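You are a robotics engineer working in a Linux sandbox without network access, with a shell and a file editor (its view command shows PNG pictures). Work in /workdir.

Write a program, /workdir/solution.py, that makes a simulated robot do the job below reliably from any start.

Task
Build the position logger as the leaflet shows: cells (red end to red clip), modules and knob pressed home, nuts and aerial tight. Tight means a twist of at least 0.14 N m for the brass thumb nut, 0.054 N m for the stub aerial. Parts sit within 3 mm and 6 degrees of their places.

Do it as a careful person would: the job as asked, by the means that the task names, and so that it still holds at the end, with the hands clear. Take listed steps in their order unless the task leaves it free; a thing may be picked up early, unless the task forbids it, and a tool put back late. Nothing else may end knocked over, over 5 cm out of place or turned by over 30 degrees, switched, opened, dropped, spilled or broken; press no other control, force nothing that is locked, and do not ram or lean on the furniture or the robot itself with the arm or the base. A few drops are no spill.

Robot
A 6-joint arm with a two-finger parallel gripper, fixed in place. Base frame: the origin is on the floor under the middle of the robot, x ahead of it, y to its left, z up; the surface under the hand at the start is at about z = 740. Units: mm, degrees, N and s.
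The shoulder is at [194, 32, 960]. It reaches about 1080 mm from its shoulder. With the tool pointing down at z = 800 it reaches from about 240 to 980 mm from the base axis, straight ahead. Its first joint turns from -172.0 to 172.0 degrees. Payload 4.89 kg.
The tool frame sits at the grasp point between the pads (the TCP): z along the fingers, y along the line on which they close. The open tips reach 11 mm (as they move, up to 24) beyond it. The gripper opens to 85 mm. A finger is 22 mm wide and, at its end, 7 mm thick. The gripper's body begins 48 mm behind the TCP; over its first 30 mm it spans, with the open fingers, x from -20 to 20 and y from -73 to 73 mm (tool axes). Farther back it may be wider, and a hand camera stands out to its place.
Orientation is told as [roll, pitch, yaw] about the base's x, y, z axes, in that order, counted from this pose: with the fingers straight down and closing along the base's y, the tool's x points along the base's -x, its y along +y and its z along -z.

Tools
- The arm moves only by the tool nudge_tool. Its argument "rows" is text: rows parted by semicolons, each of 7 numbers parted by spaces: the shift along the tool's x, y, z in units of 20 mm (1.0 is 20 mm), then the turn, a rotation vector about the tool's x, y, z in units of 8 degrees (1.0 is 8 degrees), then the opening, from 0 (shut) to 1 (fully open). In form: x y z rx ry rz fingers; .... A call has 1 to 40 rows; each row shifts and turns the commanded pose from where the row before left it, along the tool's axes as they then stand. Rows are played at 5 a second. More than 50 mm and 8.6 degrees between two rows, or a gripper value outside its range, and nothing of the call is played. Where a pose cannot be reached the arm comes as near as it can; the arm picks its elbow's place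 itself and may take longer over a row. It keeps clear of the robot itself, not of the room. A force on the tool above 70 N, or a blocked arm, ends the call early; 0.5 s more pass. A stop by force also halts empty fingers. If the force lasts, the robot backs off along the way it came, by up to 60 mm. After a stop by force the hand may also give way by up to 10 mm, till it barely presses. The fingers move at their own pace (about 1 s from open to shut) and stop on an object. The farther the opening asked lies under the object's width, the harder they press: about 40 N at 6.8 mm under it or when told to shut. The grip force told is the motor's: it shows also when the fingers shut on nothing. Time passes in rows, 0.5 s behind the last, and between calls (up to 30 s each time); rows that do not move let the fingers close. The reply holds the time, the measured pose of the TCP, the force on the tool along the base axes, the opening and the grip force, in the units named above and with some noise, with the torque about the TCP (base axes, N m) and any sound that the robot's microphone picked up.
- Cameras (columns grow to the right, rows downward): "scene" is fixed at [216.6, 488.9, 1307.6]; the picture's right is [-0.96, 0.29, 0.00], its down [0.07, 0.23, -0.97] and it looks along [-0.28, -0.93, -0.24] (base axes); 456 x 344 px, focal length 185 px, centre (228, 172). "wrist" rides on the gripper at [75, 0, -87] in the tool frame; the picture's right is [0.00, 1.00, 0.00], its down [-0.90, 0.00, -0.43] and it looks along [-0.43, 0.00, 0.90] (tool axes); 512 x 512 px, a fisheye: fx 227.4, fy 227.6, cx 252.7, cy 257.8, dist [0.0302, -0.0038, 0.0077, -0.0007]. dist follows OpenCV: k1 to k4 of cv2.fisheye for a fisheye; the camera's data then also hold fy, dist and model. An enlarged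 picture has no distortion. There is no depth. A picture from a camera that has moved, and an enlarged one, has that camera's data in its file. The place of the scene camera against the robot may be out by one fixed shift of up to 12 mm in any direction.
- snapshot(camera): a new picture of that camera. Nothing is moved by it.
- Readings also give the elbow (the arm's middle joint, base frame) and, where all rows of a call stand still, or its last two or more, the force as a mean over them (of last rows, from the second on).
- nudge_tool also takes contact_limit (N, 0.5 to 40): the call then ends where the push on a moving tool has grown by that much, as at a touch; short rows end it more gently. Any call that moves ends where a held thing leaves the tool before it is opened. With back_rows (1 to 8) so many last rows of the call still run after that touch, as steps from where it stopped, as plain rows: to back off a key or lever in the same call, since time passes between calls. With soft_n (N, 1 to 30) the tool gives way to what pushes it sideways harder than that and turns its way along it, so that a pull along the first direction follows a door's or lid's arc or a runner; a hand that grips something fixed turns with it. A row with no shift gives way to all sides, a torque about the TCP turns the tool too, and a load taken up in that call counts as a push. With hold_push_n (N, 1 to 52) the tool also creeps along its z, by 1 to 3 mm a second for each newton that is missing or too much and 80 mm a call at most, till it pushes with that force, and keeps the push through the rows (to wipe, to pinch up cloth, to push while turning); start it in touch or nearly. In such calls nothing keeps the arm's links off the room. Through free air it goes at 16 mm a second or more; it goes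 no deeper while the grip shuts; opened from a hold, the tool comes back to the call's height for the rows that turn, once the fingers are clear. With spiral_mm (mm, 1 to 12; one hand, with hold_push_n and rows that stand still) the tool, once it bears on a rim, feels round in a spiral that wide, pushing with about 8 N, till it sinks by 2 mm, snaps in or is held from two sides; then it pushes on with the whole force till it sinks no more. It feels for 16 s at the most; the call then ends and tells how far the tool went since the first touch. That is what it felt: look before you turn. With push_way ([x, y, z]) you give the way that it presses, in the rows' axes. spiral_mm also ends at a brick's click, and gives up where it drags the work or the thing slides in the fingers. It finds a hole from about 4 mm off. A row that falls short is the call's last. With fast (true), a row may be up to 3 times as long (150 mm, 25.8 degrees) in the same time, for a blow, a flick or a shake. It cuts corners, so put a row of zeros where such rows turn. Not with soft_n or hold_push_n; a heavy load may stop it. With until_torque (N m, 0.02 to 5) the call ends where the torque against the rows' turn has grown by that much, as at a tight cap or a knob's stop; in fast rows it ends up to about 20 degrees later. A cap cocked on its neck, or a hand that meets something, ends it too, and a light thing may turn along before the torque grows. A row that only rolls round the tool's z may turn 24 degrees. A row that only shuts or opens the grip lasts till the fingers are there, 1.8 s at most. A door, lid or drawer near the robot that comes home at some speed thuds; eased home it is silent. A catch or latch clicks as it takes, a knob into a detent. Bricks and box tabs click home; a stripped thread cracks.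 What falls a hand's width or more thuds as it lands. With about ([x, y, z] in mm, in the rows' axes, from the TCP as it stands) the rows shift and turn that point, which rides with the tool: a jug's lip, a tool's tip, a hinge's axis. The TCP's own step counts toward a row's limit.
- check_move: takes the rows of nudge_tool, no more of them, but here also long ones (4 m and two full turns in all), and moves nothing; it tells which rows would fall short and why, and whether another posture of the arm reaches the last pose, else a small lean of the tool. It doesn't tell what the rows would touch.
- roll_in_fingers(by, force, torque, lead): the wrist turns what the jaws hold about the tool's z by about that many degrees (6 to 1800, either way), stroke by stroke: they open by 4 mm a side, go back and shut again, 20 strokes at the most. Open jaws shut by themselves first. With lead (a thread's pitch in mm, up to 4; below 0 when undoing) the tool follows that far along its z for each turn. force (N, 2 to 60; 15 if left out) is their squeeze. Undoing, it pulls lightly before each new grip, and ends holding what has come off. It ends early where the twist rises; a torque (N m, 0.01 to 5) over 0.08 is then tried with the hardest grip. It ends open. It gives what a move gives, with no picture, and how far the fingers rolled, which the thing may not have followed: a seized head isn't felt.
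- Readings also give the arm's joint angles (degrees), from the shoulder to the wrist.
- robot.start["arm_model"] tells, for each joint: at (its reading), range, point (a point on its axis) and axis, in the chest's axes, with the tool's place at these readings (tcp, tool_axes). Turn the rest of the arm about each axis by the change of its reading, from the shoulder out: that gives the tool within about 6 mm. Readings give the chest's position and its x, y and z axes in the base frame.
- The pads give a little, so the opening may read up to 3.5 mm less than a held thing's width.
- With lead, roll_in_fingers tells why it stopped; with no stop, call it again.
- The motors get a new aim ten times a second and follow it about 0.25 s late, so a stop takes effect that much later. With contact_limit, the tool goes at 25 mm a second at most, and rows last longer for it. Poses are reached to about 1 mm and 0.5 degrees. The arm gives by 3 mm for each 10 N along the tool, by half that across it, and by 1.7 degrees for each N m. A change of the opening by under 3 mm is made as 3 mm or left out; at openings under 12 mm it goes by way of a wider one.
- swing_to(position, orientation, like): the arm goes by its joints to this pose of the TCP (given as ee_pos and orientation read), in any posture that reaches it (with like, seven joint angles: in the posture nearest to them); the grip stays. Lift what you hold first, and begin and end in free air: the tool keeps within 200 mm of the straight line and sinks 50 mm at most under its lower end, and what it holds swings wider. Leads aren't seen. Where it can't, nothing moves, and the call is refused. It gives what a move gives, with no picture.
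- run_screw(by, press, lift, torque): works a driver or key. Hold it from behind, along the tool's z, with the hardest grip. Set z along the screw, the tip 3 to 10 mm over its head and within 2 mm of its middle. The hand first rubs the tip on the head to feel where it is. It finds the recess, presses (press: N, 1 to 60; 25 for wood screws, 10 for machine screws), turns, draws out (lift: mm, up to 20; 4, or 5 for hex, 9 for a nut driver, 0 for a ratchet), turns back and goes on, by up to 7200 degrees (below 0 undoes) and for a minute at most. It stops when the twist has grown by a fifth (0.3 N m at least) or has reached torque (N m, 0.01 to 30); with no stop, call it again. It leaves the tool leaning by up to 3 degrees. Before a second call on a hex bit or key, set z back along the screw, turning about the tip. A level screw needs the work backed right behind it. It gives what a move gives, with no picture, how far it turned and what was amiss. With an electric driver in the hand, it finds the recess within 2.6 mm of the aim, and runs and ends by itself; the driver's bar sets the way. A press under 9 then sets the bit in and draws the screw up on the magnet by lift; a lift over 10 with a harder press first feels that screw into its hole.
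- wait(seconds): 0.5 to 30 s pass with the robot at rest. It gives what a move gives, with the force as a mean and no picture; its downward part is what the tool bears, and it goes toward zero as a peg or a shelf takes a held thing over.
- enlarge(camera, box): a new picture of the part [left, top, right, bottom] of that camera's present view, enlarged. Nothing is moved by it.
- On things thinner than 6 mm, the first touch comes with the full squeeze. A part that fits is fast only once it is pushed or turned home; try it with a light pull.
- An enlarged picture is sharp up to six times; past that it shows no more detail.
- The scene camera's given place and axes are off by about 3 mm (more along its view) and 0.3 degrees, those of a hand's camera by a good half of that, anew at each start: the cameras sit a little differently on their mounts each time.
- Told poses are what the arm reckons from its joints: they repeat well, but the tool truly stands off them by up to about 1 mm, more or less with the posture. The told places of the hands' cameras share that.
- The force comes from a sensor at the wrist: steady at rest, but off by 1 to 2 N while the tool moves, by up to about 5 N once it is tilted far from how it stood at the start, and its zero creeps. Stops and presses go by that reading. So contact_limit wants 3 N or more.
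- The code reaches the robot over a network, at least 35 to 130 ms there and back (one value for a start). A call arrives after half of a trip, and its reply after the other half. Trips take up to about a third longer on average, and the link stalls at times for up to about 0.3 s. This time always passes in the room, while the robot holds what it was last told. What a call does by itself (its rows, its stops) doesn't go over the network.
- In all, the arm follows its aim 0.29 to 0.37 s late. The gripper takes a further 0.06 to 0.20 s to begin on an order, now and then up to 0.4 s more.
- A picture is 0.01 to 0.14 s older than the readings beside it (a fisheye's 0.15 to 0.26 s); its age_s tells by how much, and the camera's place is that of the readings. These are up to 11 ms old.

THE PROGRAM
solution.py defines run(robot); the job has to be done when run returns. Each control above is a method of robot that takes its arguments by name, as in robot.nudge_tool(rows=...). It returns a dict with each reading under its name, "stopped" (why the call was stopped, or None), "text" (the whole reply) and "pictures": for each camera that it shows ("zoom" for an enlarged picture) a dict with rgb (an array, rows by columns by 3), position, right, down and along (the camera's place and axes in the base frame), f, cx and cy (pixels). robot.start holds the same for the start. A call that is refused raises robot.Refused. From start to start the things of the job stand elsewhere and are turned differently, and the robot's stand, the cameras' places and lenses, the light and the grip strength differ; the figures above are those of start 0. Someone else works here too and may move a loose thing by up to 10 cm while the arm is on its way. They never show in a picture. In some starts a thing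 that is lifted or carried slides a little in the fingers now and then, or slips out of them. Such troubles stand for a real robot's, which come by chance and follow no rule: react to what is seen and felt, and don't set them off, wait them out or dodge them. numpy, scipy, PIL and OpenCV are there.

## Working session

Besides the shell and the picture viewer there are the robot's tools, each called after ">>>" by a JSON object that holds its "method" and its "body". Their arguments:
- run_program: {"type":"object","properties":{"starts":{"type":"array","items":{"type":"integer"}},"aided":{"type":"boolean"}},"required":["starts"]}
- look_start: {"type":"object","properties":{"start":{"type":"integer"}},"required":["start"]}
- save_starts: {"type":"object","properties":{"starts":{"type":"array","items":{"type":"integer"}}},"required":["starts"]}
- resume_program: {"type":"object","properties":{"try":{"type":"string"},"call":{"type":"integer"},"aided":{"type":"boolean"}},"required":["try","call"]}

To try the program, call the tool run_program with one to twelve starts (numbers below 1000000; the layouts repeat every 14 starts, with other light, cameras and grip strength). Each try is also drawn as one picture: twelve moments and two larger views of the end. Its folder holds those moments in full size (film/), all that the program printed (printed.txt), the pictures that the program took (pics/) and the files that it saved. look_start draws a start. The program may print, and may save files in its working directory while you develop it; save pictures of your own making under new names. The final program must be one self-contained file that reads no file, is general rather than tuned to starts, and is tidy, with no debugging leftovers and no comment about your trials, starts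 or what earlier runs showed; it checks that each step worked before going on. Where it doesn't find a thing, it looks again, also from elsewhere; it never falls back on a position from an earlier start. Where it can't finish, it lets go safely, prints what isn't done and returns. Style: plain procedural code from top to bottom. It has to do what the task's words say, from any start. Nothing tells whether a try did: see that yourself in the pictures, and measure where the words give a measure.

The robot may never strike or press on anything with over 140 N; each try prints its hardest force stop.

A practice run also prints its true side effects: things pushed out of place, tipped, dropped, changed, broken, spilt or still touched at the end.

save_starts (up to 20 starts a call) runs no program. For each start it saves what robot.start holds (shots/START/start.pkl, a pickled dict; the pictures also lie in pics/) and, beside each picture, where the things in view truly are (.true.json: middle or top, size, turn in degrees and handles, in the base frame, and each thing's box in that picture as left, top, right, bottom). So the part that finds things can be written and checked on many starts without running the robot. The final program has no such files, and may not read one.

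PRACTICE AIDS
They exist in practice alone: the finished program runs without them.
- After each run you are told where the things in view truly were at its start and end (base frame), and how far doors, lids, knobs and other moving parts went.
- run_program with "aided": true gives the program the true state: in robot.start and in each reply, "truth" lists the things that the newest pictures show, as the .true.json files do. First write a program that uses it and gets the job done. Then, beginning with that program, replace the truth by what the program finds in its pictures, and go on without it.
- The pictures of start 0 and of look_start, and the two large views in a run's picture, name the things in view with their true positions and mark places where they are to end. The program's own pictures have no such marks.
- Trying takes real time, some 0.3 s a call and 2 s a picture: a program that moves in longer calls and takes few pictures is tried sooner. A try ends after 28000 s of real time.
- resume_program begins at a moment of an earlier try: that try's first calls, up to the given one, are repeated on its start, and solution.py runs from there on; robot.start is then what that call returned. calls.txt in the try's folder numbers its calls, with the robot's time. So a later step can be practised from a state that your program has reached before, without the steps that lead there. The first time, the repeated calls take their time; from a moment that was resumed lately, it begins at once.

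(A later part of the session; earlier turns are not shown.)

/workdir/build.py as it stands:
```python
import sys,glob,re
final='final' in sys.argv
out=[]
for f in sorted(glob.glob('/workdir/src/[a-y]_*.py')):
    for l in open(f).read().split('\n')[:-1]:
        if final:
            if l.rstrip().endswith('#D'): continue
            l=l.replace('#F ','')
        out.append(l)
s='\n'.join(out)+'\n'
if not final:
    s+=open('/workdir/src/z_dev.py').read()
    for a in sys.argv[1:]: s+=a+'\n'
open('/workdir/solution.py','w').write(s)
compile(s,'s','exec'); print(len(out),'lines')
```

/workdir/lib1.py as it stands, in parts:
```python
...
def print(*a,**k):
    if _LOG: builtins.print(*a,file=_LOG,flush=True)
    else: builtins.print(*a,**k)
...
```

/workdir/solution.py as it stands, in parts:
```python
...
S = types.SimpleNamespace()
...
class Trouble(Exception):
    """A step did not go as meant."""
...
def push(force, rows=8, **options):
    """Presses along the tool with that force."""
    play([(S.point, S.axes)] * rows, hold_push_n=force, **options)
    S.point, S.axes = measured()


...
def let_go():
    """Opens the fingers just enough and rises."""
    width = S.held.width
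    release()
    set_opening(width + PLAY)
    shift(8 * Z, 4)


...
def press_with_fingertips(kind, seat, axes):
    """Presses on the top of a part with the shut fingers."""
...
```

>>> {"method": "resume_program", "body": {"try": "018_start12", "call": 1249}}

```text
start 12: the program ran to its end; ended at 2648 s after 133 calls; force stops 0; side effects: none; picture: runs/021_start12/film.png
truly, at the start (base frame, mm): white pillar middle [66.0, 709.0, 762.0], turned -145.0 degrees; white pillar middle [99.0, 643.0, 745.0], turned -45.0 degrees; white pillar middle [279.0, 557.0, 762.0], turned 3.0 degrees; white pillar middle [366.0, 416.0, 762.0], turned 72.0 degrees; clear cover middle [134.0, 849.0, 774.0], turned 45.0 degrees; yellow lithium cell middle [194.0, 703.0, 759.0], turned -45.0 degrees; yellow lithium cell middle [161.0, 670.0, 759.0], turned 135.0 degrees; controller module middle [481.0, 435.0, 752.0], turned -20.0 degrees; compass module middle [499.0, 734.0, 747.0], turned -145.0 degrees; receiver module middle [443.0, 638.0, 758.0], turned -17.0 degrees; radio module middle [577.0, 515.0, 747.0], turned -116.0 degrees; charger module middle [536.0, 676.0, 747.0], turned 159.0 degrees; screen module middle [454.0, 530.0, 757.0], turned -59.0 degrees; encoder module middle [423.0, 470.0, 759.0], turned -99.0 degrees; brass thumb nut middle [173.0, 604.0, 757.0], turned 57.0 degrees; brass thumb nut middle [129.0, 629.0, 749.0], turned -133.0 degrees
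truly, at the end (base frame, mm): white pillar middle [348.0, 626.0, 772.0], turned 144.0 degrees; white pillar middle [434.0, 711.0, 772.0], turned 135.0 degrees; white pillar middle [299.0, 845.0, 772.0], turned -116.0 degrees; white pillar middle [214.0, 760.0, 772.0], turned 40.0 degrees; clear cover middle [324.0, 735.0, 796.0], turned -45.0 degrees; yellow lithium cell middle [327.0, 798.0, 771.0], turned -45.0 degrees; yellow lithium cell middle [386.0, 738.0, 771.0], turned -45.0 degrees; controller module middle [284.0, 778.0, 767.0], turned -45.0 degrees; compass module middle [318.0, 744.0, 766.0], turned -45.0 degrees; receiver module middle [342.0, 720.0, 768.0], turned -45.0 degrees; radio module middle [369.0, 694.0, 767.0], turned -44.0 degrees; charger module middle [251.0, 744.0, 767.0], turned -45.0 degrees; screen module middle [286.0, 709.0, 766.0], turned -45.0 degrees; encoder module middle [323.0, 671.0, 779.0], turned -46.0 degrees; brass thumb nut middle [434.0, 711.0, 793.0], turned -6.0 degrees; brass thumb nut middle [215.0, 760.0, 793.0], turned 19.0 degrees
```

```bash
cd /workdir && cut -c1-230 runs/021_start12/out.txt; ls runs/021_start12 runs/021_start12/film
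```

```text
1190 2222s STEP 17 nut real 27 
1203 2236s identify [-94.72 -61.21 802.71] nut [-95.4 -60.9 798. ] tilt 2 s699 e0.50 c2.20 lead 103 [o001]
1203 2236s has entered 
1213 2314s roll [-94.74 -60.77 818.8 ] 29.30 ['fingers rolled: 1100.0'] 
1214 2377s roll [-94.88 -61.05 817.5 ] 29.30 ['fingers rolled: 900.0'] 
1215 2377s !! roll_in_fingers the twist at the wrist rose to the torque asked for [] [-95.31 -61.05 817.3 ] [-0.9, -0.8, 0.2] 29.30 
1215 2402s roll [-95.31 -61.05 817.3 ] 29.30 ['fingers rolled: 142.0', 'stopped: the twist at the wrist rose to the torque asked for'] 
1226 2416s seated nut [-0.04 -0.54 -0.46] turned 0.65 edge 0.50 col 2.15 snap False [o002]
1226 2416s STEP 18 aerial real 521 
1238 2430s identify [ 179.99 -172.65  777.58] aerial [ 179.8 -172.6  777.5] tilt 1 s640 e0.51 c1.79 lead 823 [o003]
1238 2430s pick lean 0.00 width 13.30 opening 21.30 cost 0.66 grasp [ 0.    0.   28.77] 
1245 2442s gap 14.40 F [-0.3, -0.4, 0.2] 
1249 2447s in hand aerial slide 0.98 y 0.45 turn -0.19 edge 0.43 gap 14.40 [o004]
1254 2456s    touch w0.20 [0.29 0.16 3.93] F [0.9, -0.2, 1.2] gap 14.00 
1255 2457s    light [0.29 0.16 3.93] F [1.9, -2.7, 7.1] gap 14.00 
1256 2460s    unload [0.29 0.16 3.93] F [2.8, -1.5, 0.8] gap 14.00 
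1257 2524s roll [ 92.24   3.37 817.2 ] 21.60 ['fingers rolled: 1060.0'] 
1258 2524s !! roll_in_fingers the twist at the wrist rose to the torque asked for [] [ 92.45   3.72 816.1 ] [-0.3, 0.4, 0.5] 21.60 
1258 2568s roll [ 92.45   3.72 816.1 ] 21.60 ['fingers rolled: 367.0', 'stopped: the twist at the wrist rose to the torque asked for'] 
1269 2580s seated aerial [-0.51  0.41 -0.05] turned 0.79 edge 0.47 col 0.97 snap False [o005]
1269 2580s STEP 19 knob real 971 
1281 2594s identify [ 178.11 -232.73  747.5 ] knob [ 178.1 -232.8  747.6] tilt 0 s596 e0.60 c1.57 lead 332 [o006]
1281 2594s pick lean 0.00 width 17.20 opening 25.20 cost 1.06 grasp [ 0.    0.   28.68] 
1290 2608s gap 17.60 F [-0.5, 0.0, 0.4] 
1294 2613s in hand knob slide 0.94 y 0.32 turn 1.18 edge 0.57 gap 17.60 [o007]
1299 2622s    touch w-0.40 [ 0.17 -0.06  0.82] F [-0.3, 0.0, 1.3] gap 17.60 
1300 2624s    light [0.03 0.79 0.62] F [-0.9, -0.8, 11.7] gap 17.60 
1301 2626s    push 20 [-0.25  1.21 -1.08] F [-1.2, -0.8, 19.2] gap 17.60 heard: snap 
1302 2628s    unload [-0.25  0.5  -0.88] F [0.8, 2.2, 2.3] gap 17.60 
1314 2641s seated knob [-0.74  0.04 -0.39] turned 0.45 edge 0.54 col 1.17 snap True [o008]
1320 2648s END 20 
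runs/021_start12:
calls.txt
film
film.png
fits.pkl
o001.jpg
o002.jpg
o003.jpg
o004.jpg
o005.jpg
o006.jpg
o007.jpg
o008.jpg
out.txt
pics
printed.txt
solution.py
step17.pkl
step18.pkl
step19.pkl

runs/021_start12/film:
00_2215s.png
01_2215s.png
02_2377s.png
03_2377s.png
04_2377s.png
05_2377s.png
06_2523s.png
07_2523s.png
08_2523s.png
09_2523s.png
10_2648s.png
11_2648s.png
```

View /workdir/runs/021_start12/film.png

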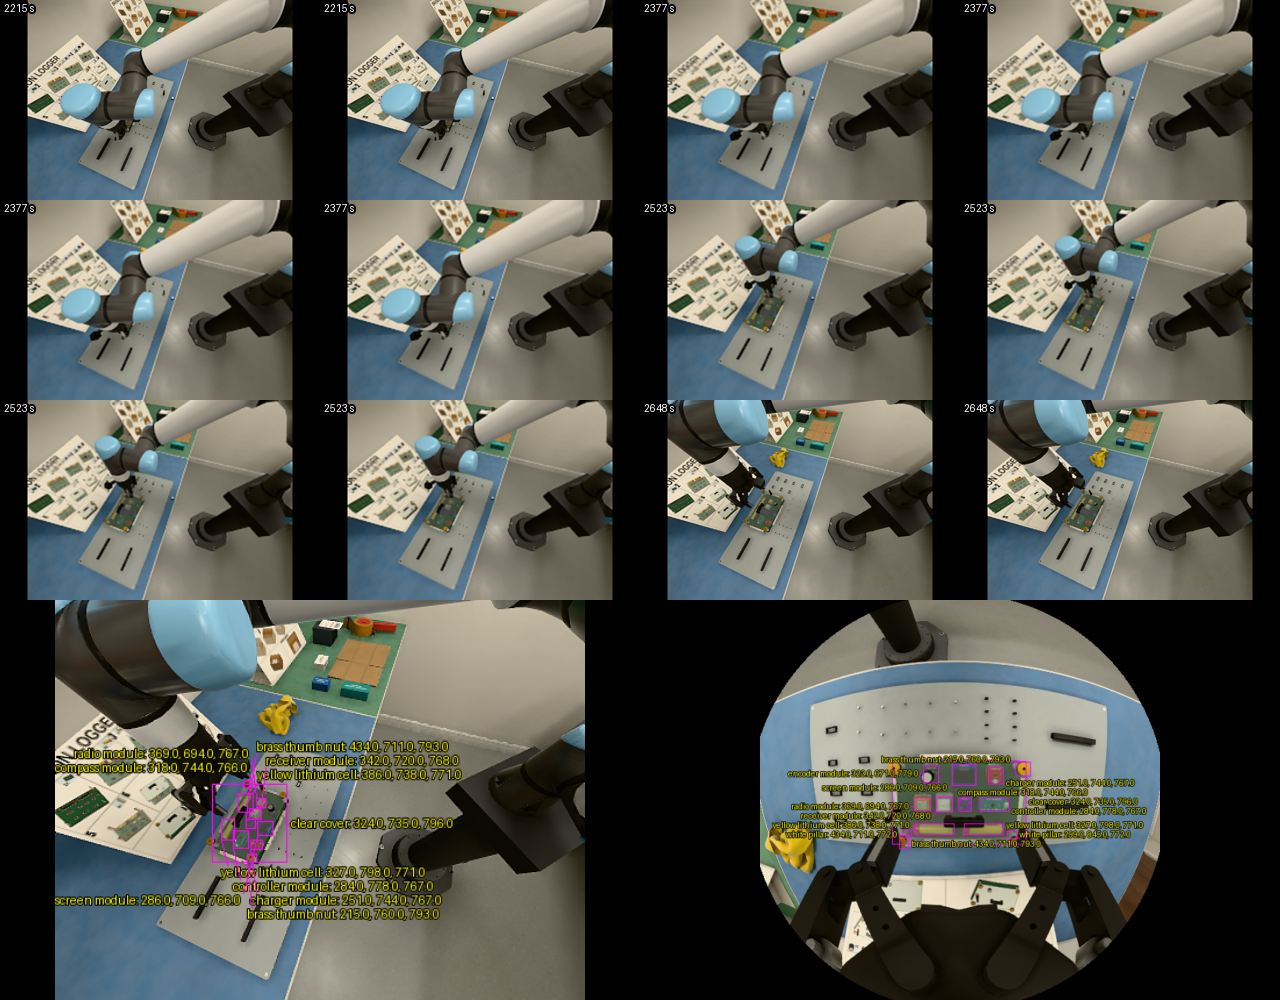

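```bash
cd /workdir && ls runs/021_start12/pics | tail -4; cp runs/021_start12/pics/$(ls runs/021_start12/pics | grep png | tail -1) /tmp/end.png; ls pics v | head -40
```

```text
1451_zoom.json
1451_zoom.png
1457_zoom.json
1457_zoom.png
pics:

v:
a.png
all_scene.png
all_wrist.png
b.png
board_ortho.png
c.png
cal.pkl
cams5.pkl
colours.pkl
d0.pkl
d1.pkl
d10.pkl
d11.pkl
d12.pkl
d13.pkl
d2.pkl
d3.pkl
d4.pkl
d5.pkl
d6.pkl
d7.pkl
d8.pkl
d9.pkl
dev_base.py
fit_cell.pkl
fit_charger.pkl
fit_compass.pkl
fit_controller.pkl
fit_encoder.pkl
fit_knob.pkl
fit_nut.pkl
fit_pillar.pkl
fit_radio.pkl
fit_receiver.pkl
fit_screen.pkl
m.jpg
m2.jpg
```

View /tmp/end.png

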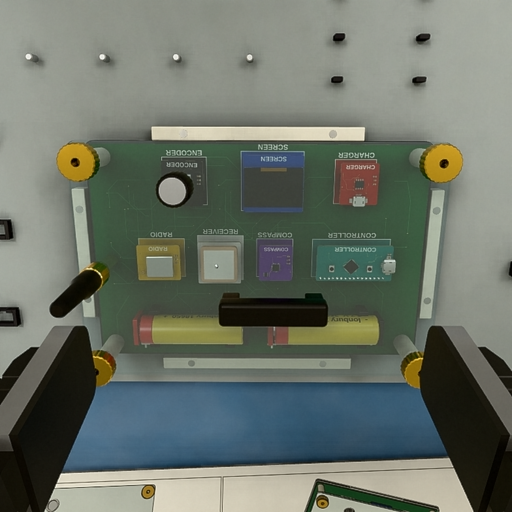

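```bash
cd /workdir && python build.py 'LAST_STEP=3' && cat >> solution.py <<'EOF'

_prepare = prepare
def prepare(robot):
    _prepare(robot)
    S.lens = dict(S.lens, rgb=np.full_like(S.lens["rgb"], 120))

def press_home(kind, seat, axes):
    push(1)
    let_go()
    if kind == "receiver":
        raise Trouble("test")
    press_with_fingertips(kind, seat, axes)
EOF
python undefined.py
```

```text
1667 lines
undefined []
unused ['run']
logged unused locals {'Refused', 'self', 'start'}
S never set set() S never read set()
```

>>> {"method": "run_program", "body": {"starts": [8,3]}}

```text
start 8: the program ran to its end; ended at 759 s after 588 calls; force stops 1, the hardest at 70 N; side effects: none; picture: runs/022_start8/film.png
truly, at the start (base frame, mm): white pillar middle [412.0, -428.0, 762.0], turned 158.0 degrees; white pillar middle [442.0, -450.0, 762.0], turned -96.0 degrees; white pillar middle [433.0, -499.0, 762.0], turned -90.0 degrees; white pillar middle [624.0, -577.0, 762.0], turned 91.0 degrees; clear cover middle [495.0, -195.0, 774.0], turned 0.0 degrees; yellow lithium cell middle [434.0, -340.0, 759.0], turned -90.0 degrees; yellow lithium cell middle [330.0, -367.0, 756.0], turned -166.0 degrees; controller module middle [642.0, -701.0, 758.0], turned 25.0 degrees; compass module middle [495.0, -539.0, 757.0], turned 174.0 degrees; receiver module middle [513.0, -594.0, 758.0], turned 126.0 degrees; radio module middle [464.0, -731.0, 747.0], turned 162.0 degrees; charger module middle [332.0, -549.0, 747.0], turned -157.0 degrees; screen module middle [622.0, -643.0, 757.0], turned -5.0 degrees; encoder module middle [588.0, -694.0, 759.0], turned -26.0 degrees; brass thumb nut middle [333.0, -257.0, 750.0], turned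 -101.0 degrees; brass thumb nut middle [383.0, -457.0, 757.0], turned -90.0 degrees
truly, at the end (base frame, mm): white pillar middle [412.0, -428.0, 762.0], turned 158.0 degrees; white pillar middle [442.0, -450.0, 762.0], turned -96.0 degrees; white pillar middle [433.0, -499.0, 762.0], turned -90.0 degrees; white pillar middle [624.0, -577.0, 762.0], turned 91.0 degrees; clear cover middle [495.0, -195.0, 774.0], turned 0.0 degrees; yellow lithium cell middle [596.0, -367.0, 771.0], turned -90.0 degrees; yellow lithium cell middle [596.0, -451.0, 771.0], turned -90.0 degrees; controller module middle [642.0, -701.0, 758.0], turned 25.0 degrees; compass module middle [495.0, -539.0, 757.0], turned 174.0 degrees; receiver module middle [552.0, -434.0, 767.0], turned -90.0 degrees; radio module middle [552.0, -471.0, 767.0], turned -90.0 degrees; charger module middle [332.0, -549.0, 747.0], turned -157.0 degrees; screen module middle [622.0, -643.0, 757.0], turned -5.0 degrees; encoder module middle [588.0, -694.0, 759.0], turned -26.0 degrees; brass thumb nut middle [333.0, -257.0, 750.0], turned -101.0 degrees; brass thumb nut middle [383.0, -457.0, 757.0], turned -90.0 degrees
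Trying again: test
Trying again: the receiver is not in its seat
Trying again: test
Not done: compass, controller, encoder, screen, charger, pillar, pillar, pillar, pillar, cover, nut, nut, nut, nut, aerial, knob

start 3: the program ran to its end; ended at 2497 s after 1948 calls; force stops 0; side effects: none; picture: runs/022_start3/film.png
truly, at the start (base frame, mm): white pillar middle [339.0, -157.0, 752.0], turned 11.0 degrees; white pillar middle [354.0, -116.0, 762.0], turned -18.0 degrees; white pillar middle [337.0, -243.0, 752.0], turned 117.0 degrees; white pillar middle [592.0, -513.0, 762.0], turned 165.0 degrees; clear cover middle [495.0, -95.0, 774.0], turned 0.0 degrees; yellow lithium cell middle [434.0, -240.0, 759.0], turned -90.0 degrees; yellow lithium cell middle [388.0, -240.0, 759.0], turned 90.0 degrees; controller module middle [571.0, -628.0, 748.0], turned 15.0 degrees; compass module middle [577.0, -445.0, 757.0], turned -136.0 degrees; receiver module middle [658.0, -489.0, 748.0], turned -124.0 degrees; radio module middle [579.0, -574.0, 757.0], turned -125.0 degrees; charger module middle [316.0, -425.0, 747.0], turned -1.0 degrees; screen module middle [655.0, -582.0, 747.0], turned 86.0 degrees; encoder module middle [463.0, -646.0, 749.0], turned -20.0 degrees; brass thumb nut middle [444.0, -323.0, 757.0], turned -62.0 degrees; brass thumb nut middle [325.0, -213.0, 750.0], turned 93.0 degrees
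truly, at the end (base frame, mm): white pillar middle [339.0, -157.0, 752.0], turned 11.0 degrees; white pillar middle [354.0, -116.0, 762.0], turned -18.0 degrees; white pillar middle [337.0, -243.0, 752.0], turned 117.0 degrees; white pillar middle [592.0, -513.0, 762.0], turned 165.0 degrees; clear cover middle [495.0, -95.0, 774.0], turned 0.0 degrees; yellow lithium cell middle [596.0, -269.0, 773.0], turned -90.0 degrees; yellow lithium cell middle [596.0, -353.0, 776.0], turned -90.0 degrees; controller module middle [571.0, -628.0, 748.0], turned 15.0 degrees; compass module middle [577.0, -445.0, 757.0], turned -136.0 degrees; receiver module middle [456.0, -509.0, 758.0], turned 135.0 degrees; radio module middle [551.0, -372.0, 773.0], turned -90.0 degrees; charger module middle [316.0, -425.0, 747.0], turned -1.0 degrees; screen module middle [655.0, -582.0, 747.0], turned 86.0 degrees; encoder module middle [463.0, -646.0, 749.0], turned -20.0 degrees; brass thumb nut middle [444.0, -323.0, 757.0], turned -62.0 degrees; brass thumb nut middle [325.0, -213.0, 750.0], turned 93.0 degrees
Trying again: the fingers did not close on the part
Trying again: test
Trying again: the receiver is not in its seat
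Not done: receiver, compass, controller, encoder, screen, charger, pillar, pillar, pillar, pillar, cover, nut, nut, nut, nut, aerial, knob
```

```bash
cd /workdir && grep -v identify runs/022_start8/out.txt | cut -c1-240
```

```text
0 0s board 0.00 -1040.00 -1100.00 345 
3 13s board 0.70 550.00 -410.00 270 
6 17s board 0.76 547.00 -410.00 270 
30 49s board 0.74 [ 549.72 -409.67    0.39  269.96] [ 0.28  0.66  0.35  0.12 -0.01  0.02] 
30 49s STEP 0 cell real 35 
144 180s cover twins [(-272, np.float64(0.08)), (3328, np.float64(0.36))] [-7.62 22.51 -0.06] [o007]
270 332s survey 20 [] 
279 342s pick lean 0.30 width 18.30 opening 26.30 cost 1.00 grasp [-18.14   0.    32.  ] 
288 356s gap 18.10 F [0.5, 0.7, 0.6] 
292 361s in hand cell slide -0.09 y -0.09 turn 2.04 edge 0.60 gap 18.10 [o023]
301 375s    touch w0.20 [ 0.1  -0.56  5.87] F [0.2, 0.5, 1.5] gap 18.10 
302 376s    light [-0.   -0.26  1.97] F [-1.6, -1.2, 4.1] gap 18.10 
310 388s    tips touch [-0.4   0.45 48.7 ] F [0.6, 0.7, 1.5] gap 0.00 heard: snap 
311 391s    tips push [-0.51  1.55 47.2 ] F [-3.7, 9.4, 49.9] gap 0.00 
323 404s seated cell [-0.51 -0.48 -0.57] turned 0.72 edge 0.56 col 1.28 snap True [o024]
323 404s STEP 1 cell real 378 
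335 416s pick lean 13.17 width 18.30 opening 26.30 cost 0.61 grasp [-20.14   0.    32.  ] 
341 426s gap 18.10 F [1.4, 0.7, 1.3] 
345 431s in hand cell slide 0.31 y -0.21 turn 1.51 edge 0.63 gap 18.10 [o026]
351 441s    touch w-0.60 [-0.5   0.    6.77] F [1.3, 1.3, 0.8] gap 18.10 
352 442s    light [-0.4  -0.3   1.87] F [-0.2, 4.5, 4.1] gap 18.10 heard: snap 
360 454s    tips touch [ 1.2   0.41 48.2 ] F [0.2, 1.0, 1.7] gap 0.00 
361 457s    tips push [ 1.1   0.71 47.4 ] F [-5.1, 9.7, 49.4] gap 0.00 
373 469s seated cell [-0.55 -0.26 -0.25] turned 0.28 edge 0.54 col 1.12 snap True [o027]
373 469s STEP 2 radio real 465 
385 480s set down: tilt 0.00 lean -15.00 room 3.87 at [ 211. -106.  750.] 
385 480s pick lean 15.00 width 26.00 opening 34.00 cost 3.55 grasp [ 0.    4.37 29.63] 
395 492s gap 26.00 F [0.1, 0.1, 1.2] 
396 494s set down: tilt 0.00 lean -15.00 room 3.44 at [ 211. -106.  750.] 
399 496s in hand radio slide 0.45 y 0.03 turn 0.68 edge 0.52 gap 26.00 [o029]
400 502s down 0.41 None [2.0, 0.1, 3.4] 
412 513s pick lean 0.00 width 22.00 opening 30.00 cost 1.11 grasp [ 0.    0.   31.82] 
421 528s gap 22.10 F [0.1, 0.7, 1.8] 
425 535s in hand radio slide -0.17 y 0.20 turn -0.04 edge 0.60 gap 22.10 [o031]
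430 543s    touch w-1.00 [-0.07  0.32  9.39] F [1.0, 1.0, 1.0] gap 22.10 
431 555s    spiral [-0.67 -0.88  5.09] F [2.2, 1.5, 2.8] gap 22.10 the tool went since the first touch: [-1.6, 0.8, -2.4] stopped in row 4: it sank and bears again, or is held from two sides; the commanded pose is now the measured o 
439 567s    tips touch [ 0.03 -0.38 53.8 ] F [0.7, 0.4, 1.5] gap 0.00 
440 570s    tips push [ 0.73 -0.38 47.2 ] F [-8.0, 9.8, 49.9] gap 0.00 heard: snap 
452 582s seated radio [ 0.18 -0.28  0.11] turned 1.35 edge 0.60 col 0.78 snap True [o032]
452 582s STEP 3 receiver real 617 
464 593s pick lean 0.00 width 26.00 opening 34.00 cost 1.33 grasp [ 0.    0.   31.57] 
473 606s gap 26.00 F [0.1, 0.8, 1.5] 
477 615s in hand receiver slide -0.08 y 0.31 turn -1.30 edge 0.55 gap 26.00 [o034]
482 623s    touch w-1.30 [0.13 0.09 6.84] F [0.9, 0.9, 2.9] gap 26.00 
483 633s    spiral [-0.37 -1.41  4.64] F [0.7, 0.2, 2.5] gap 26.00 the tool went since the first touch: [-1.5, 0.4, -1.7] stopped in row 4: it sank and bears again, or is held from two sides; the commanded pose is now the measured o 
486 638s TROUBLE test 
497 650s has entered 
502 658s    tips touch [ 0.43 -0.31 49.28] F [0.6, 0.9, 1.3] gap 22.10 
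503 658s !! nudge_tool stopped in row 5: the force on the tool passed its limit at 70 N (the readings are from after the stop); the commanded pose is now the measured one ['heard: snap'] [ 24.03   1.49 794.91] [0.4, 0.8, 0.9] 22.10 
503 659s    tips push [ 0.43 -0.11 43.48] F [0.4, 0.8, 0.9] gap 22.10 heard: snap stopped in row 5: the force on the tool passed its limit at 70 N (the readings are from after the stop); the c 
515 672s seated receiver [ 3.03 -0.74  8.25] turned 2.99 edge 0.56 col 1.96 snap True [o036]
515 672s TROUBLE the receiver is not in its seat 
526 683s pick lean 0.00 width 26.00 opening 34.00 cost 0.04 grasp [ 0.    0.   27.67] 
536 695s gap 26.00 F [0.3, 1.3, 1.1] 
540 698s in hand receiver slide 0.10 y 0.07 turn 2.88 edge 0.52 gap 26.00 [o038]
548 710s    touch w6.10 [-0.27  0.29  1.04] F [0.4, 0.5, -3.7] gap 26.00 
549 712s    light [-0.27  0.39  1.04] F [-1.1, 2.3, 5.0] gap 26.00 
552 717s TROUBLE test 
564 728s has entered 
569 738s    tips touch [-0.27 -0.51 48.58] F [0.8, 0.2, 1.6] gap 0.00 
570 741s    tips push [ 0.13 -0.31 46.88] F [-10.8, 10.1, 49.8] gap 0.00 
582 754s seated receiver [ 0.19  0.93 -0.46] turned 2.41 edge 0.51 col 1.78 snap False [o040]
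582 754s STEP 4 compass real 840 
588 759s END 4 
```

```bash
cd /workdir && grep -v "identify" runs/022_start3/out.txt | cut -c1-240 | head -120; wc -l runs/022_start3/out.txt
```

```text
0 0s board 0.00 -1040.00 -1100.00 345 
3 13s board 0.78 550.00 -314.00 270 
6 20s board 0.80 553.00 -311.00 270 
30 52s board 0.77 [ 550.14 -310.34    0.09  270.09] [-1.07 -2.69  0.45  0.16  0.    0.09] 
30 52s STEP 0 cell real 37 
180 233s cover twins [(3785, np.float64(0.41)), (-172, np.float64(0.07))] [-7.95 22.64 -0.55] [o011]
241 306s !! check 0 19 would fall short: row 16, 17, 18, 19 (row 16: the arm would meet the robot's body; short by 12.0 mm and 5.0 degrees; no clear posture reaches the last [-133.  -24.  146.   85.   75. -161.] 
242 306s !! check 90 19 would fall short: row 17, 18, 19 (row 17: the arm would meet the robot's body; short by 23.0 mm and 5.0 degrees; no clear posture reaches the last pos [-133.  -24.  146.   85.   75. -161.] 
243 306s !! check 180 19 would fall short: row 17, 18, 19 (row 17: the arm would meet the robot's body; short by 21.0 mm and 3.0 degrees; no clear posture reaches the last pos [-133.  -24.  146.   85.   75. -161.] 
288 356s survey 22 ['pillar'] 
384 444s survey 1 [] 
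393 456s pick lean 0.32 width 18.30 opening 26.30 cost 1.05 grasp [-18.14   0.    32.  ] 
402 470s gap 18.20 F [-1.6, 0.6, 0.4] 
406 474s in hand cell slide -0.00 y 0.20 turn 1.46 edge 0.60 gap 18.20 [o025]
412 484s    touch w-0.00 [-0.47  0.03  5.77] F [-0.5, 0.2, 0.4] gap 18.20 
413 486s    light [-0.47 -0.07 -0.03] F [-2.3, 1.6, 6.1] gap 18.20 heard: snap 
421 498s    tips touch [ 0.33  0.73 48.  ] F [-0.4, 0.1, 0.7] gap 0.00 
422 501s    tips push [ 0.73  2.13 47.6 ] F [-5.8, 6.6, 51.2] gap 0.00 
434 514s seated cell [-0.27 -0.39 -0.07] turned 0.10 edge 0.54 col 1.34 snap True [o026]
434 514s STEP 1 cell real 465 
446 526s pick lean 1.23 width 18.30 opening 26.30 cost 0.67 grasp [-18.14   0.    32.  ] 
456 539s gap 18.50 F [-3.3, 0.2, 0.6] 
460 547s in hand cell slide 0.87 y 0.04 turn -1.04 edge 0.58 gap 18.50 [o028]
468 559s    touch w0.50 [-0.27  0.1   7.27] F [-1.1, 0.7, 0.2] gap 18.20 
469 561s    light [-0.27 -0.2   3.07] F [-2.0, 1.0, 4.6] gap 18.20 
477 573s    tips touch [-0.07  0.1  49.1 ] F [-0.3, 0.4, 1.7] gap 0.00 
478 576s    tips push [ 0.03  0.6  47.6 ] F [-9.0, 8.5, 49.8] gap 0.00 
490 590s seated cell [ 0.06 -0.11  0.12] turned 0.41 edge 0.53 col 1.45 snap True [o029]
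490 590s STEP 2 radio real 569 
502 603s pick lean 0.00 width 22.00 opening 30.00 cost 0.99 grasp [ 0.    0.   31.82] 
508 612s gap 22.10 F [-0.2, 0.2, 0.9] 
512 616s in hand radio slide 0.20 y -0.09 turn 0.43 edge 0.57 gap 22.10 [o031]
520 629s    touch w-0.10 [0.26 0.47 7.68] F [-0.2, 0.5, 0.8] gap 22.10 
521 638s    spiral [-0.44 -0.73  4.18] F [0.7, -0.5, 0.3] gap 22.10 the tool went since the first touch: [-1.3, 0.7, -3.1] stopped in row 4: it sank and bears again, or is held from two sides; the commanded pose is now the measured o 
529 650s    tips touch [ 0.36  0.17 52.3 ] F [-0.3, 0.2, 1.2] gap 0.00 
530 653s    tips push [ 0.56  0.17 47.5 ] F [-7.9, 7.2, 48.6] gap 0.00 heard: snap 
542 666s seated radio [ 0.41 -0.25  0.06] turned 1.39 edge 0.58 col 0.51 snap True [o032]
542 666s STEP 3 receiver real 679 
554 677s set down: tilt 0.00 lean 22.50 room 7.86 at [ 211. -106.  750.] 
554 677s pick lean 22.50 width 26.00 opening 34.00 cost 4.89 grasp [ 0.    9.46 33.99] 
563 692s gap 0.00 F [-0.7, 0.4, 1.3] 
563 692s TROUBLE the fingers did not close on the part 
632 758s survey 1 [] 
641 766s set down: tilt 97.50 lean 60.00 room 3.97 at [ 211. -106.  750.] 
641 766s pick lean 22.60 width 26.00 opening 34.00 cost 4.70 grasp [  0.     9.46 -11.69] 
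648 775s gap 26.10 F [-0.1, 0.1, -1.1] 
649 777s set down: tilt 97.50 lean 60.00 room 4.31 at [ 211. -106.  750.] 
652 782s in hand receiver slide -0.95 y -0.09 turn -3.97 edge 0.53 gap 26.10 [o037]
653 789s down -0.09 touch [0.1, -0.2, -1.5] 
674 812s set down: tilt 97.50 lean 60.00 room 3.97 at [ 269. -107.  750.] 
674 812s pick lean 22.21 width 26.00 opening 34.00 cost 4.74 grasp [  0.     9.46 -11.69] 
683 825s gap 26.10 F [-0.3, 0.2, 0.7] 
684 826s set down: tilt 97.50 lean 60.00 room 4.07 at [ 211. -106.  750.] 
687 832s in hand receiver slide 0.95 y -0.05 turn 2.44 edge 0.52 gap 26.10 [o040]
688 835s down 0.55 touch [0.0, 0.1, -1.8] 
700 849s set down: tilt 0.00 lean -22.50 room 4.17 at [131. -85. 750.] 
700 849s pick lean 22.96 width 26.00 opening 34.00 cost 1.99 grasp [ 0.    7.93 30.3 ] 
709 863s gap 26.10 F [-0.1, 0.6, 0.5] 
710 865s set down: tilt 0.00 lean -22.50 room 4.69 at [ 211. -106.  750.] 
713 872s in hand receiver slide -0.31 y 0.22 turn -0.72 edge 0.50 gap 26.10 [o042]
714 875s down -0.01 touch [-0.6, 0.3, -0.9] 
726 888s pick lean 0.00 width 26.00 opening 34.00 cost 0.62 grasp [ 0.    0.   31.57] 
734 898s gap 26.10 F [-0.3, 0.2, 0.0] 
738 905s in hand receiver slide -0.45 y 0.27 turn -0.55 edge 0.53 gap 26.10 [o044]
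745 916s    touch w-0.20 [0.66 0.03 6.03] F [-0.6, 0.0, 0.0] gap 26.10 
746 922s    spiral [ 1.26 -0.67  4.93] F [0.7, 0.9, 0.9] gap 26.10 the tool went since the first touch: [-0.7, -0.4, 0.1] stopped in row 4: it sank and bears again, or is held from two sides; the commanded pose is now the measured o 
749 927s TROUBLE test 
760 938s has entered 
765 947s    tips touch [-0.24  0.53 49.28] F [0.6, 0.5, 1.6] gap 24.40 
766 950s    tips push [-0.24  0.23 44.18] F [-9.6, 10.1, 50.8] gap 24.40 
778 963s seated receiver [ 3.67 -5.42 -4.74] turned 5.00 edge 0.27 col -0.49 snap False [o046]
778 963s TROUBLE the receiver is not in its seat 
846 1029s survey 1 [] 
855 1039s set down: tilt 97.50 lean 37.50 room 5.51 at [ 211. -106.  750.] 
855 1039s pick lean 21.59 width 26.00 opening 34.00 cost 1.70 grasp [ 0.   16.07 -4.92] 
862 1049s gap 26.10 F [0.3, 0.3, -0.2] 
863 1050s set down: tilt 97.50 lean 37.50 room 5.56 at [ 211. -106.  750.] 
867 1061s in hand receiver slide 0.12 y 0.05 turn 0.32 edge 0.57 gap 26.10 [o050]
869 1068s down 0.63 touch [-0.2, 0.0, -0.5] 
890 1090s set down: tilt 97.50 lean 60.00 room 3.97 at [ 269. -107.  750.] 
890 1090s pick lean 22.91 width 26.00 opening 34.00 cost 4.81 grasp [  0.     9.46 -11.69] 
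899 1103s gap 26.10 F [-0.1, 0.1, 0.6] 
900 1104s set down: tilt 97.50 lean 60.00 room 3.69 at [ 211. -106.  750.] 
903 1109s in hand receiver slide -0.69 y -0.29 turn -2.71 edge 0.52 gap 26.10 [o053]
905 1114s down 1.33 touch [0.7, -0.6, -1.6] 
926 1137s set down: tilt 97.50 lean 60.00 room 3.97 at [ 269. -107.  750.] 
926 1137s pick lean 22.17 width 26.00 opening 34.00 cost 4.74 grasp [  0.     9.46 -11.69] 
933 1147s gap 26.10 F [-0.1, 0.5, 0.8] 
934 1149s set down: tilt 97.50 lean 60.00 room 3.77 at [ 211. -106.  750.] 
937 1154s in hand receiver slide 0.52 y 0.21 turn -3.57 edge 0.51 gap 26.10 [o056]
938 1158s down 0.25 touch [0.5, -0.5, -1.7] 
959 1181s set down: tilt 97.50 lean 60.00 room 3.97 at [ 269. -107.  750.] 
959 1181s pick lean 22.55 width 26.00 opening 34.00 cost 4.91 grasp [  0.     9.46 -11.69] 
968 1194s gap 26.10 F [0.1, 0.3, 0.3] 
969 1195s set down: tilt 97.50 lean 60.00 room 4.20 at [ 211. -106.  750.] 
972 1200s in hand receiver slide 0.01 y 0.04 turn -3.58 edge 0.54 gap 26.10 [o059]
973 1204s down 0.02 touch [0.4, -0.2, -1.6] 
994 1227s set down: tilt 97.50 lean 60.00 room 3.97 at [ 269. -107.  750.] 
994 1227s pick lean 22.45 width 26.00 opening 34.00 cost 4.83 grasp [  0.     9.46 -11.69] 
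1003 1240s gap 26.10 F [0.2, 0.1, 0.3] 
1004 1241s set down: tilt 97.50 lean 60.00 room 4.52 at [ 211. -106.  750.] 
1007 1246s in hand receiver slide 0.32 y 0.28 turn -3.36 edge 0.50 gap 26.10 [o062]
1008 1250s down 0.20 touch [0.4, -0.4, -1.8] 
1029 1273s set down: tilt 97.50 lean 60.00 room 3.97 at [ 269. -107.  750.] 
1029 1273s pick lean 22.16 width 26.00 opening 34.00 cost 4.83 grasp [  0.     9.46 -11.69] 
1038 1286s gap 26.10 F [0.1, 0.0, 0.7] 
1039 1287s set down: tilt 97.50 lean 60.00 room 3.29 at [ 211. -106.  750.] 
1042 1292s in hand receiver slide 0.37 y -0.11 turn -1.56 edge 0.53 gap 26.10 [o065]
1043 1296s down 0.23 touch [0.5, -0.2, -1.6] 
1064 1319s set down: tilt 97.50 lean 60.00 room 3.97 at [ 269. -107.  750.] 
1064 1319s pick lean 22.20 width 26.00 opening 34.00 cost 4.79 grasp [  0.     9.46 -11.69] 
1073 1332s gap 26.10 F [0.3, 0.0, 0.7] 
1074 1333s set down: tilt 97.50 lean 60.00 room 3.88 at [ 211. -106.  750.] 
1077 1338s in hand receiver slide -0.19 y 0.21 turn -2.37 edge 0.52 gap 26.10 [o068]
1079 1343s down 0.44 touch [0.2, -0.6, -2.2] 
1100 1367s set down: tilt 97.50 lean 60.00 room 3.97 at [ 269. -107.  750.] 
1100 1367s pick lean 22.27 width 26.00 opening 34.00 cost 4.75 grasp [  0.     9.46 -11.69] 
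1109 1380s gap 26.10 F [0.2, 0.2, -0.1] 
1110 1381s set down: tilt 97.50 lean 60.00 room 4.37 at [ 211. -106.  750.] 
1113 1386s in hand receiver slide 0.33 y 0.21 turn -2.54 edge 0.52 gap 26.10 [o071]
365 runs/022_start3/out.txt
```

```bash
cd /workdir && cat > flips.py <<'EOF'
import re,glob,sys,collections
rows=[]
for f in sorted(sum((glob.glob(f'runs/{r}_start*/out.txt') for r in sys.argv[1:]),[])):
    last=None;plan=None;pick=None;turn=None;down=False
    for l in open(f):
        m=re.search(r'identify .*?\] (\w+) \[(.*?)\] tilt (\d+) s(-?\d+)',l)
        if m:
            if down and int(m[4])>150:
                rows.append((last[0],last[1],pick,plan,turn,int(m[3]),m[1],f[5:16],l.split()[0])); down=False
            last=(m[1],int(m[3])) if not down else last
        m=re.search(r'set down: tilt ([\d.]+) lean (-?[\d.]+)',l)
        if m: plan=(float(m[1]),float(m[2]))
        m=re.search(r'pick lean ([\d.]+) width ([\d.]+)',l)
        if m: pick=(float(m[1]),float(m[2])); turn=None
        m=re.search(r'in hand .* turn (-?[\d.]+)',l)
        if m: turn=float(m[1])
        if re.search(r's down ',l): down=True
print(len(rows))
c=collections.Counter()
for r in rows:
    if r[3][0]>1 or (r[5]>8 and not (r[0]=='cell' and abs(r[5]-90)<8) and not (r[0]=='pillar' and r[5]>172)): print(r)
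    else: c[r[0]]+=1
print(c)
EOF
python flips.py 015 018; python flips.py 022 | cut -c1-100 | head -50
```

```text
128
('encoder', 109, (18.19, 26.0), (97.5, -30.0), -1.69, 109, 'encoder', '015_start0/', '520')
('pillar', 180, (0.0, 10.5), (5.77, -45.0), -51.1, 90, 'pillar', '015_start0/', '681')
('pillar', 179, (0.0, 10.5), (2.14, 0.0), 1.29, 179, 'pillar', '015_start0/', '725')
('pillar', 179, (0.0, 10.5), (1.14, 0.0), -0.52, 178, 'pillar', '015_start0/', '751')
('pillar', 178, (0.0, 10.5), (2.35, 0.0), 1.84, 179, 'pillar', '015_start0/', '778')
('pillar', 179, (0.0, 10.5), (0.9, -45.0), -45.02, 89, 'pillar', '015_start0/', '806')
('encoder', 131, (4.25, 26.0), (97.5, -37.5), 0.32, 110, 'encoder', '015_start1/', '464')
('encoder', 110, (34.68, 26.0), (15.0, 60.0), -2.43, 0, 'encoder', '015_start1/', '483')
('pillar', 180, (0.0, 10.5), (5.12, -45.0), -0.15, 91, 'pillar', '015_start1/', '741')
('nut', 178, (58.56, 19.1), (120.85, -22.5), -4.85, 90, 'nut', '015_start1/', '982')
('nut', 90, (22.32, 19.1), (7.5, 60.0), -0.92, 2, 'nut', '015_start1/', '1002')
('nut', 90, (29.92, 19.1), (68.59, 0.0), -2.69, 53, 'nut', '015_start1/', '1080')
('nut', 54, (31.38, 19.1), (2.85, 37.5), 0.66, 2, 'nut', '015_start1/', '1109')
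('receiver', 1, (0.0, 26.0), (3.0, 0.0), -3.62, 0, 'receiver', '015_start2/', '358')
('receiver', 0, (0.0, 26.0), (2.19, 0.0), -4.43, 1, 'receiver', '015_start2/', '405')
('encoder', 109, (4.39, 26.0), (82.22, -22.5), 0.06, 110, 'encoder', '015_start2/', '557')
('encoder', 110, (34.52, 26.0), (45.37, 30.0), -2.8, 103, 'encoder', '015_start2/', '613')
('encoder', 103, (50.56, 26.0), (7.5, -45.0), 0.19, 1, 'encoder', '015_start2/', '639')
('charger', 71, (18.17, 24.0), (7.5, -45.0), 4.28, 0, 'charger', '015_start2/', '747')
('nut', 90, (60.26, 19.1), (0.0, -30.0), 1.29, 91, 'nut', '015_start2/', '1058')
('nut', 91, (23.06, 19.1), (7.5, 60.0), -0.84, 1, 'nut', '015_start2/', '1163')
('pillar', 177, (0.0, 10.5), (46.36, 0.0), -44.31, 177, 'pillar', '015_start4/', '685')
('pillar', 177, (0.0, 10.5), (46.28, 0.0), -45.12, 177, 'pillar', '015_start4/', '714')
('controller', 51, (14.85, 46.0), (11.1, 60.0), -0.01, 0, 'controller', '015_start5/', '503')
('pillar', 179, (0.0, 10.5), (52.9, -7.5), -2.31, 179, 'pillar', '015_start5/', '900')
('encoder', 109, (3.19, 26.0), (97.5, -15.0), -1.32, 109, 'encoder', '015_start7/', '466')
('encoder', 109, (41.99, 26.0), (7.5, 60.0), 1.06, 1, 'encoder', '015_start7/', '484')
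('nut', 91, (1.02, 19.1), (75.0, -15.0), 0.56, 89, 'nut', '015_start7/', '926')
('nut', 89, (21.09, 19.1), (7.5, 60.0), -2.71, 4, 'nut', '015_start7/', '943')
('nut', 91, (61.02, 19.1), (7.5, -22.5), 0.89, 1, 'nut', '018_start10', '1379')
('encoder', 109, (41.75, 26.0), (7.5, 60.0), 0.46, 0, 'encoder', '018_start11', '632')
('encoder', 109, (49.49, 26.0), (7.5, 52.5), 0.88, 1, 'encoder', '018_start12', '642')
('nut', 90, (7.11, 19.1), (67.5, -15.0), 2.2, 54, 'nut', '018_start12', '1374')
('nut', 54, (23.9, 19.1), (12.01, 30.0), 0.65, 1, 'nut', '018_start12', '1403')
('radio', 61, (16.43, 22.0), (15.47, -45.0), -0.49, 0, 'radio', '018_start13', '528')
('encoder', 109, (19.2, 26.0), (60.0, 30.0), -1.01, 109, 'encoder', '018_start13', '756')
('encoder', 109, (49.16, 26.0), (15.0, -45.0), 0.48, 0, 'encoder', '018_start13', '791')
('nut', 179, (58.74, 19.1), (97.5, -22.5), 4.44, 91, 'nut', '018_start13', '1321')
('nut', 91, (23.83, 19.1), (7.5, 60.0), 0.08, 1, 'nut', '018_start13', '1347')
('encoder', 109, (18.33, 26.0), (97.5, -30.0), -0.33, 109, 'encoder', '018_start14', '720')
('encoder', 109, (34.27, 26.0), (15.0, 60.0), -0.06, 1, 'encoder', '018_start14', '747')
('nut', 91, (6.69, 19.1), (90.0, -7.5), 3.54, 89, 'nut', '018_start14', '1284')
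('nut', 89, (21.55, 19.1), (7.5, 60.0), -1.83, 1, 'nut', '018_start14', '1308')
('encoder', 109, (34.26, 26.0), (15.0, 60.0), -1.08, 0, 'encoder', '018_start17', '677')
('charger', 174, (16.82, 22.0), (97.5, 60.0), 1.47, 48, 'charger', '018_start17', '824')
('nut', 90, (7.72, 19.1), (22.5, 60.0), -1.77, 1, 'nut', '018_start17', '1343')
('encoder', 109, (4.03, 26.0), (82.5, -22.5), -1.16, 109, 'encoder', '018_start8/', '627')
('encoder', 109, (56.67, 26.0), (7.5, -45.0), -0.32, 1, 'encoder', '018_start8/', '651')
('nut', 93, (17.9, 19.1), (15.0, 60.0), 1.9, 1, 'nut', '018_start8/', '1295')
('encoder', 109, (41.55, 26.0), (7.5, 60.0), -1.12, 0, 'encoder', '018_start9/', '734')
Counter({'nut': 17, 'controller': 11, 'pillar': 11, 'radio': 9, 'encoder': 6, 'compass': 6, 'screen': 5, 'charger': 5, 'receiver': 4, 'knob': 2, 'aerial': 1, 'cell': 1})
35
('receiver', 180, (22.6, 26.0), (97.5, 60.0), -3.97, 180, 'receiver', '022_start3/', '665')
('receiver', 179, (22.21, 26.0), (97.5, 60.0), 2.44, 45, 'receiver', '022_start3/', '700')
('receiver', 156, (21.59, 26.0), (97.5, 37.5), 0.32, 180, 'receiver', '022_start3/', '881')
('receiver', 180, (22.91, 26.0), (97.5, 60.0), -2.71, 179, 'receiver', '022_start3/', '917')
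('receiver', 179, (22.17, 26.0), (97.5, 60.0), -3.57, 180, 'receiver', '022_start3/', '950')
('receiver', 179, (22.55, 26.0), (97.5, 60.0), -3.58, 180, 'receiver', '022_start3/', '985')
('receiver', 179, (22.45, 26.0), (97.5, 60.0), -3.36, 180, 'receiver', '022_start3/', '1020')
('receiver', 179, (22.16, 26.0), (97.5, 60.0), -1.56, 180, 'receiver', '022_start3/', '1055')
('receiver', 179, (22.2, 26.0), (97.5, 60.0), -2.37, 179, 'receiver', '022_start3/', '1091')
('receiver', 180, (22.27, 26.0), (97.5, 60.0), -2.54, 179, 'receiver', '022_start3/', '1126')
('receiver', 179, (22.66, 26.0), (97.5, 60.0), -3.78, 179, 'receiver', '022_start3/', '1158')
('receiver', 180, (22.6, 26.0), (97.5, 60.0), -3.9, 179, 'receiver', '022_start3/', '1193')
('receiver', 179, (22.52, 26.0), (97.5, 60.0), -0.85, 179, 'receiver', '022_start3/', '1226')
('receiver', 179, (22.53, 26.0), (97.5, 60.0), -3.37, 179, 'receiver', '022_start3/', '1258')
('receiver', 180, (22.5, 26.0), (97.5, 60.0), -3.58, 179, 'receiver', '022_start3/', '1293')
('receiver', 179, (22.23, 26.0), (97.5, 60.0), -3.71, 180, 'receiver', '022_start3/', '1325')
('receiver', 180, (22.43, 26.0), (97.5, 60.0), -2.41, 179, 'receiver', '022_start3/', '1360')
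('receiver', 179, (22.32, 26.0), (97.5, 60.0), -4.17, 179, 'receiver', '022_start3/', '1395')
('receiver', 180, (22.31, 26.0), (97.5, 60.0), -4.02, 179, 'receiver', '022_start3/', '1430')
('receiver', 179, (22.28, 26.0), (97.5, 60.0), -3.89, 179, 'receiver', '022_start3/', '1466')
('receiver', 179, (22.34, 26.0), (97.5, 60.0), -2.22, 180, 'receiver', '022_start3/', '1501')
('receiver', 180, (22.35, 26.0), (97.5, 60.0), -2.3, 179, 'receiver', '022_start3/', '1535')
('receiver', 180, (22.54, 26.0), (97.5, 60.0), -3.66, 179, 'receiver', '022_start3/', '1570')
('receiver', 179, (22.62, 26.0), (97.5, 60.0), -2.49, 180, 'receiver', '022_start3/', '1602')
('receiver', 180, (22.46, 26.0), (97.5, 60.0), -2.23, 180, 'receiver', '022_start3/', '1637')
('receiver', 180, (22.36, 26.0), (97.5, 60.0), -2.31, 180, 'receiver', '022_start3/', '1672')
('receiver', 180, (22.33, 26.0), (97.5, 60.0), -3.72, 179, 'receiver', '022_start3/', '1707')
('receiver', 180, (22.27, 26.0), (97.5, 60.0), -3.21, 179, 'receiver', '022_start3/', '1742')
('receiver', 180, (22.13, 26.0), (97.5, 60.0), -1.2, 179, 'receiver', '022_start3/', '1777')
('receiver', 179, (22.66, 26.0), (97.5, 60.0), -2.03, 180, 'receiver', '022_start3/', '1813')
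('receiver', 180, (22.48, 26.0), (97.5, 60.0), -2.47, 179, 'receiver', '022_start3/', '1848')
('receiver', 179, (22.38, 26.0), (97.5, 60.0), -3.41, 179, 'receiver', '022_start3/', '1883')
('receiver', 180, (22.3, 26.0), (97.5, 60.0), -1.03, 179, 'receiver', '022_start3/', '1917')
Counter({'receiver': 1, 'radio': 1})
```

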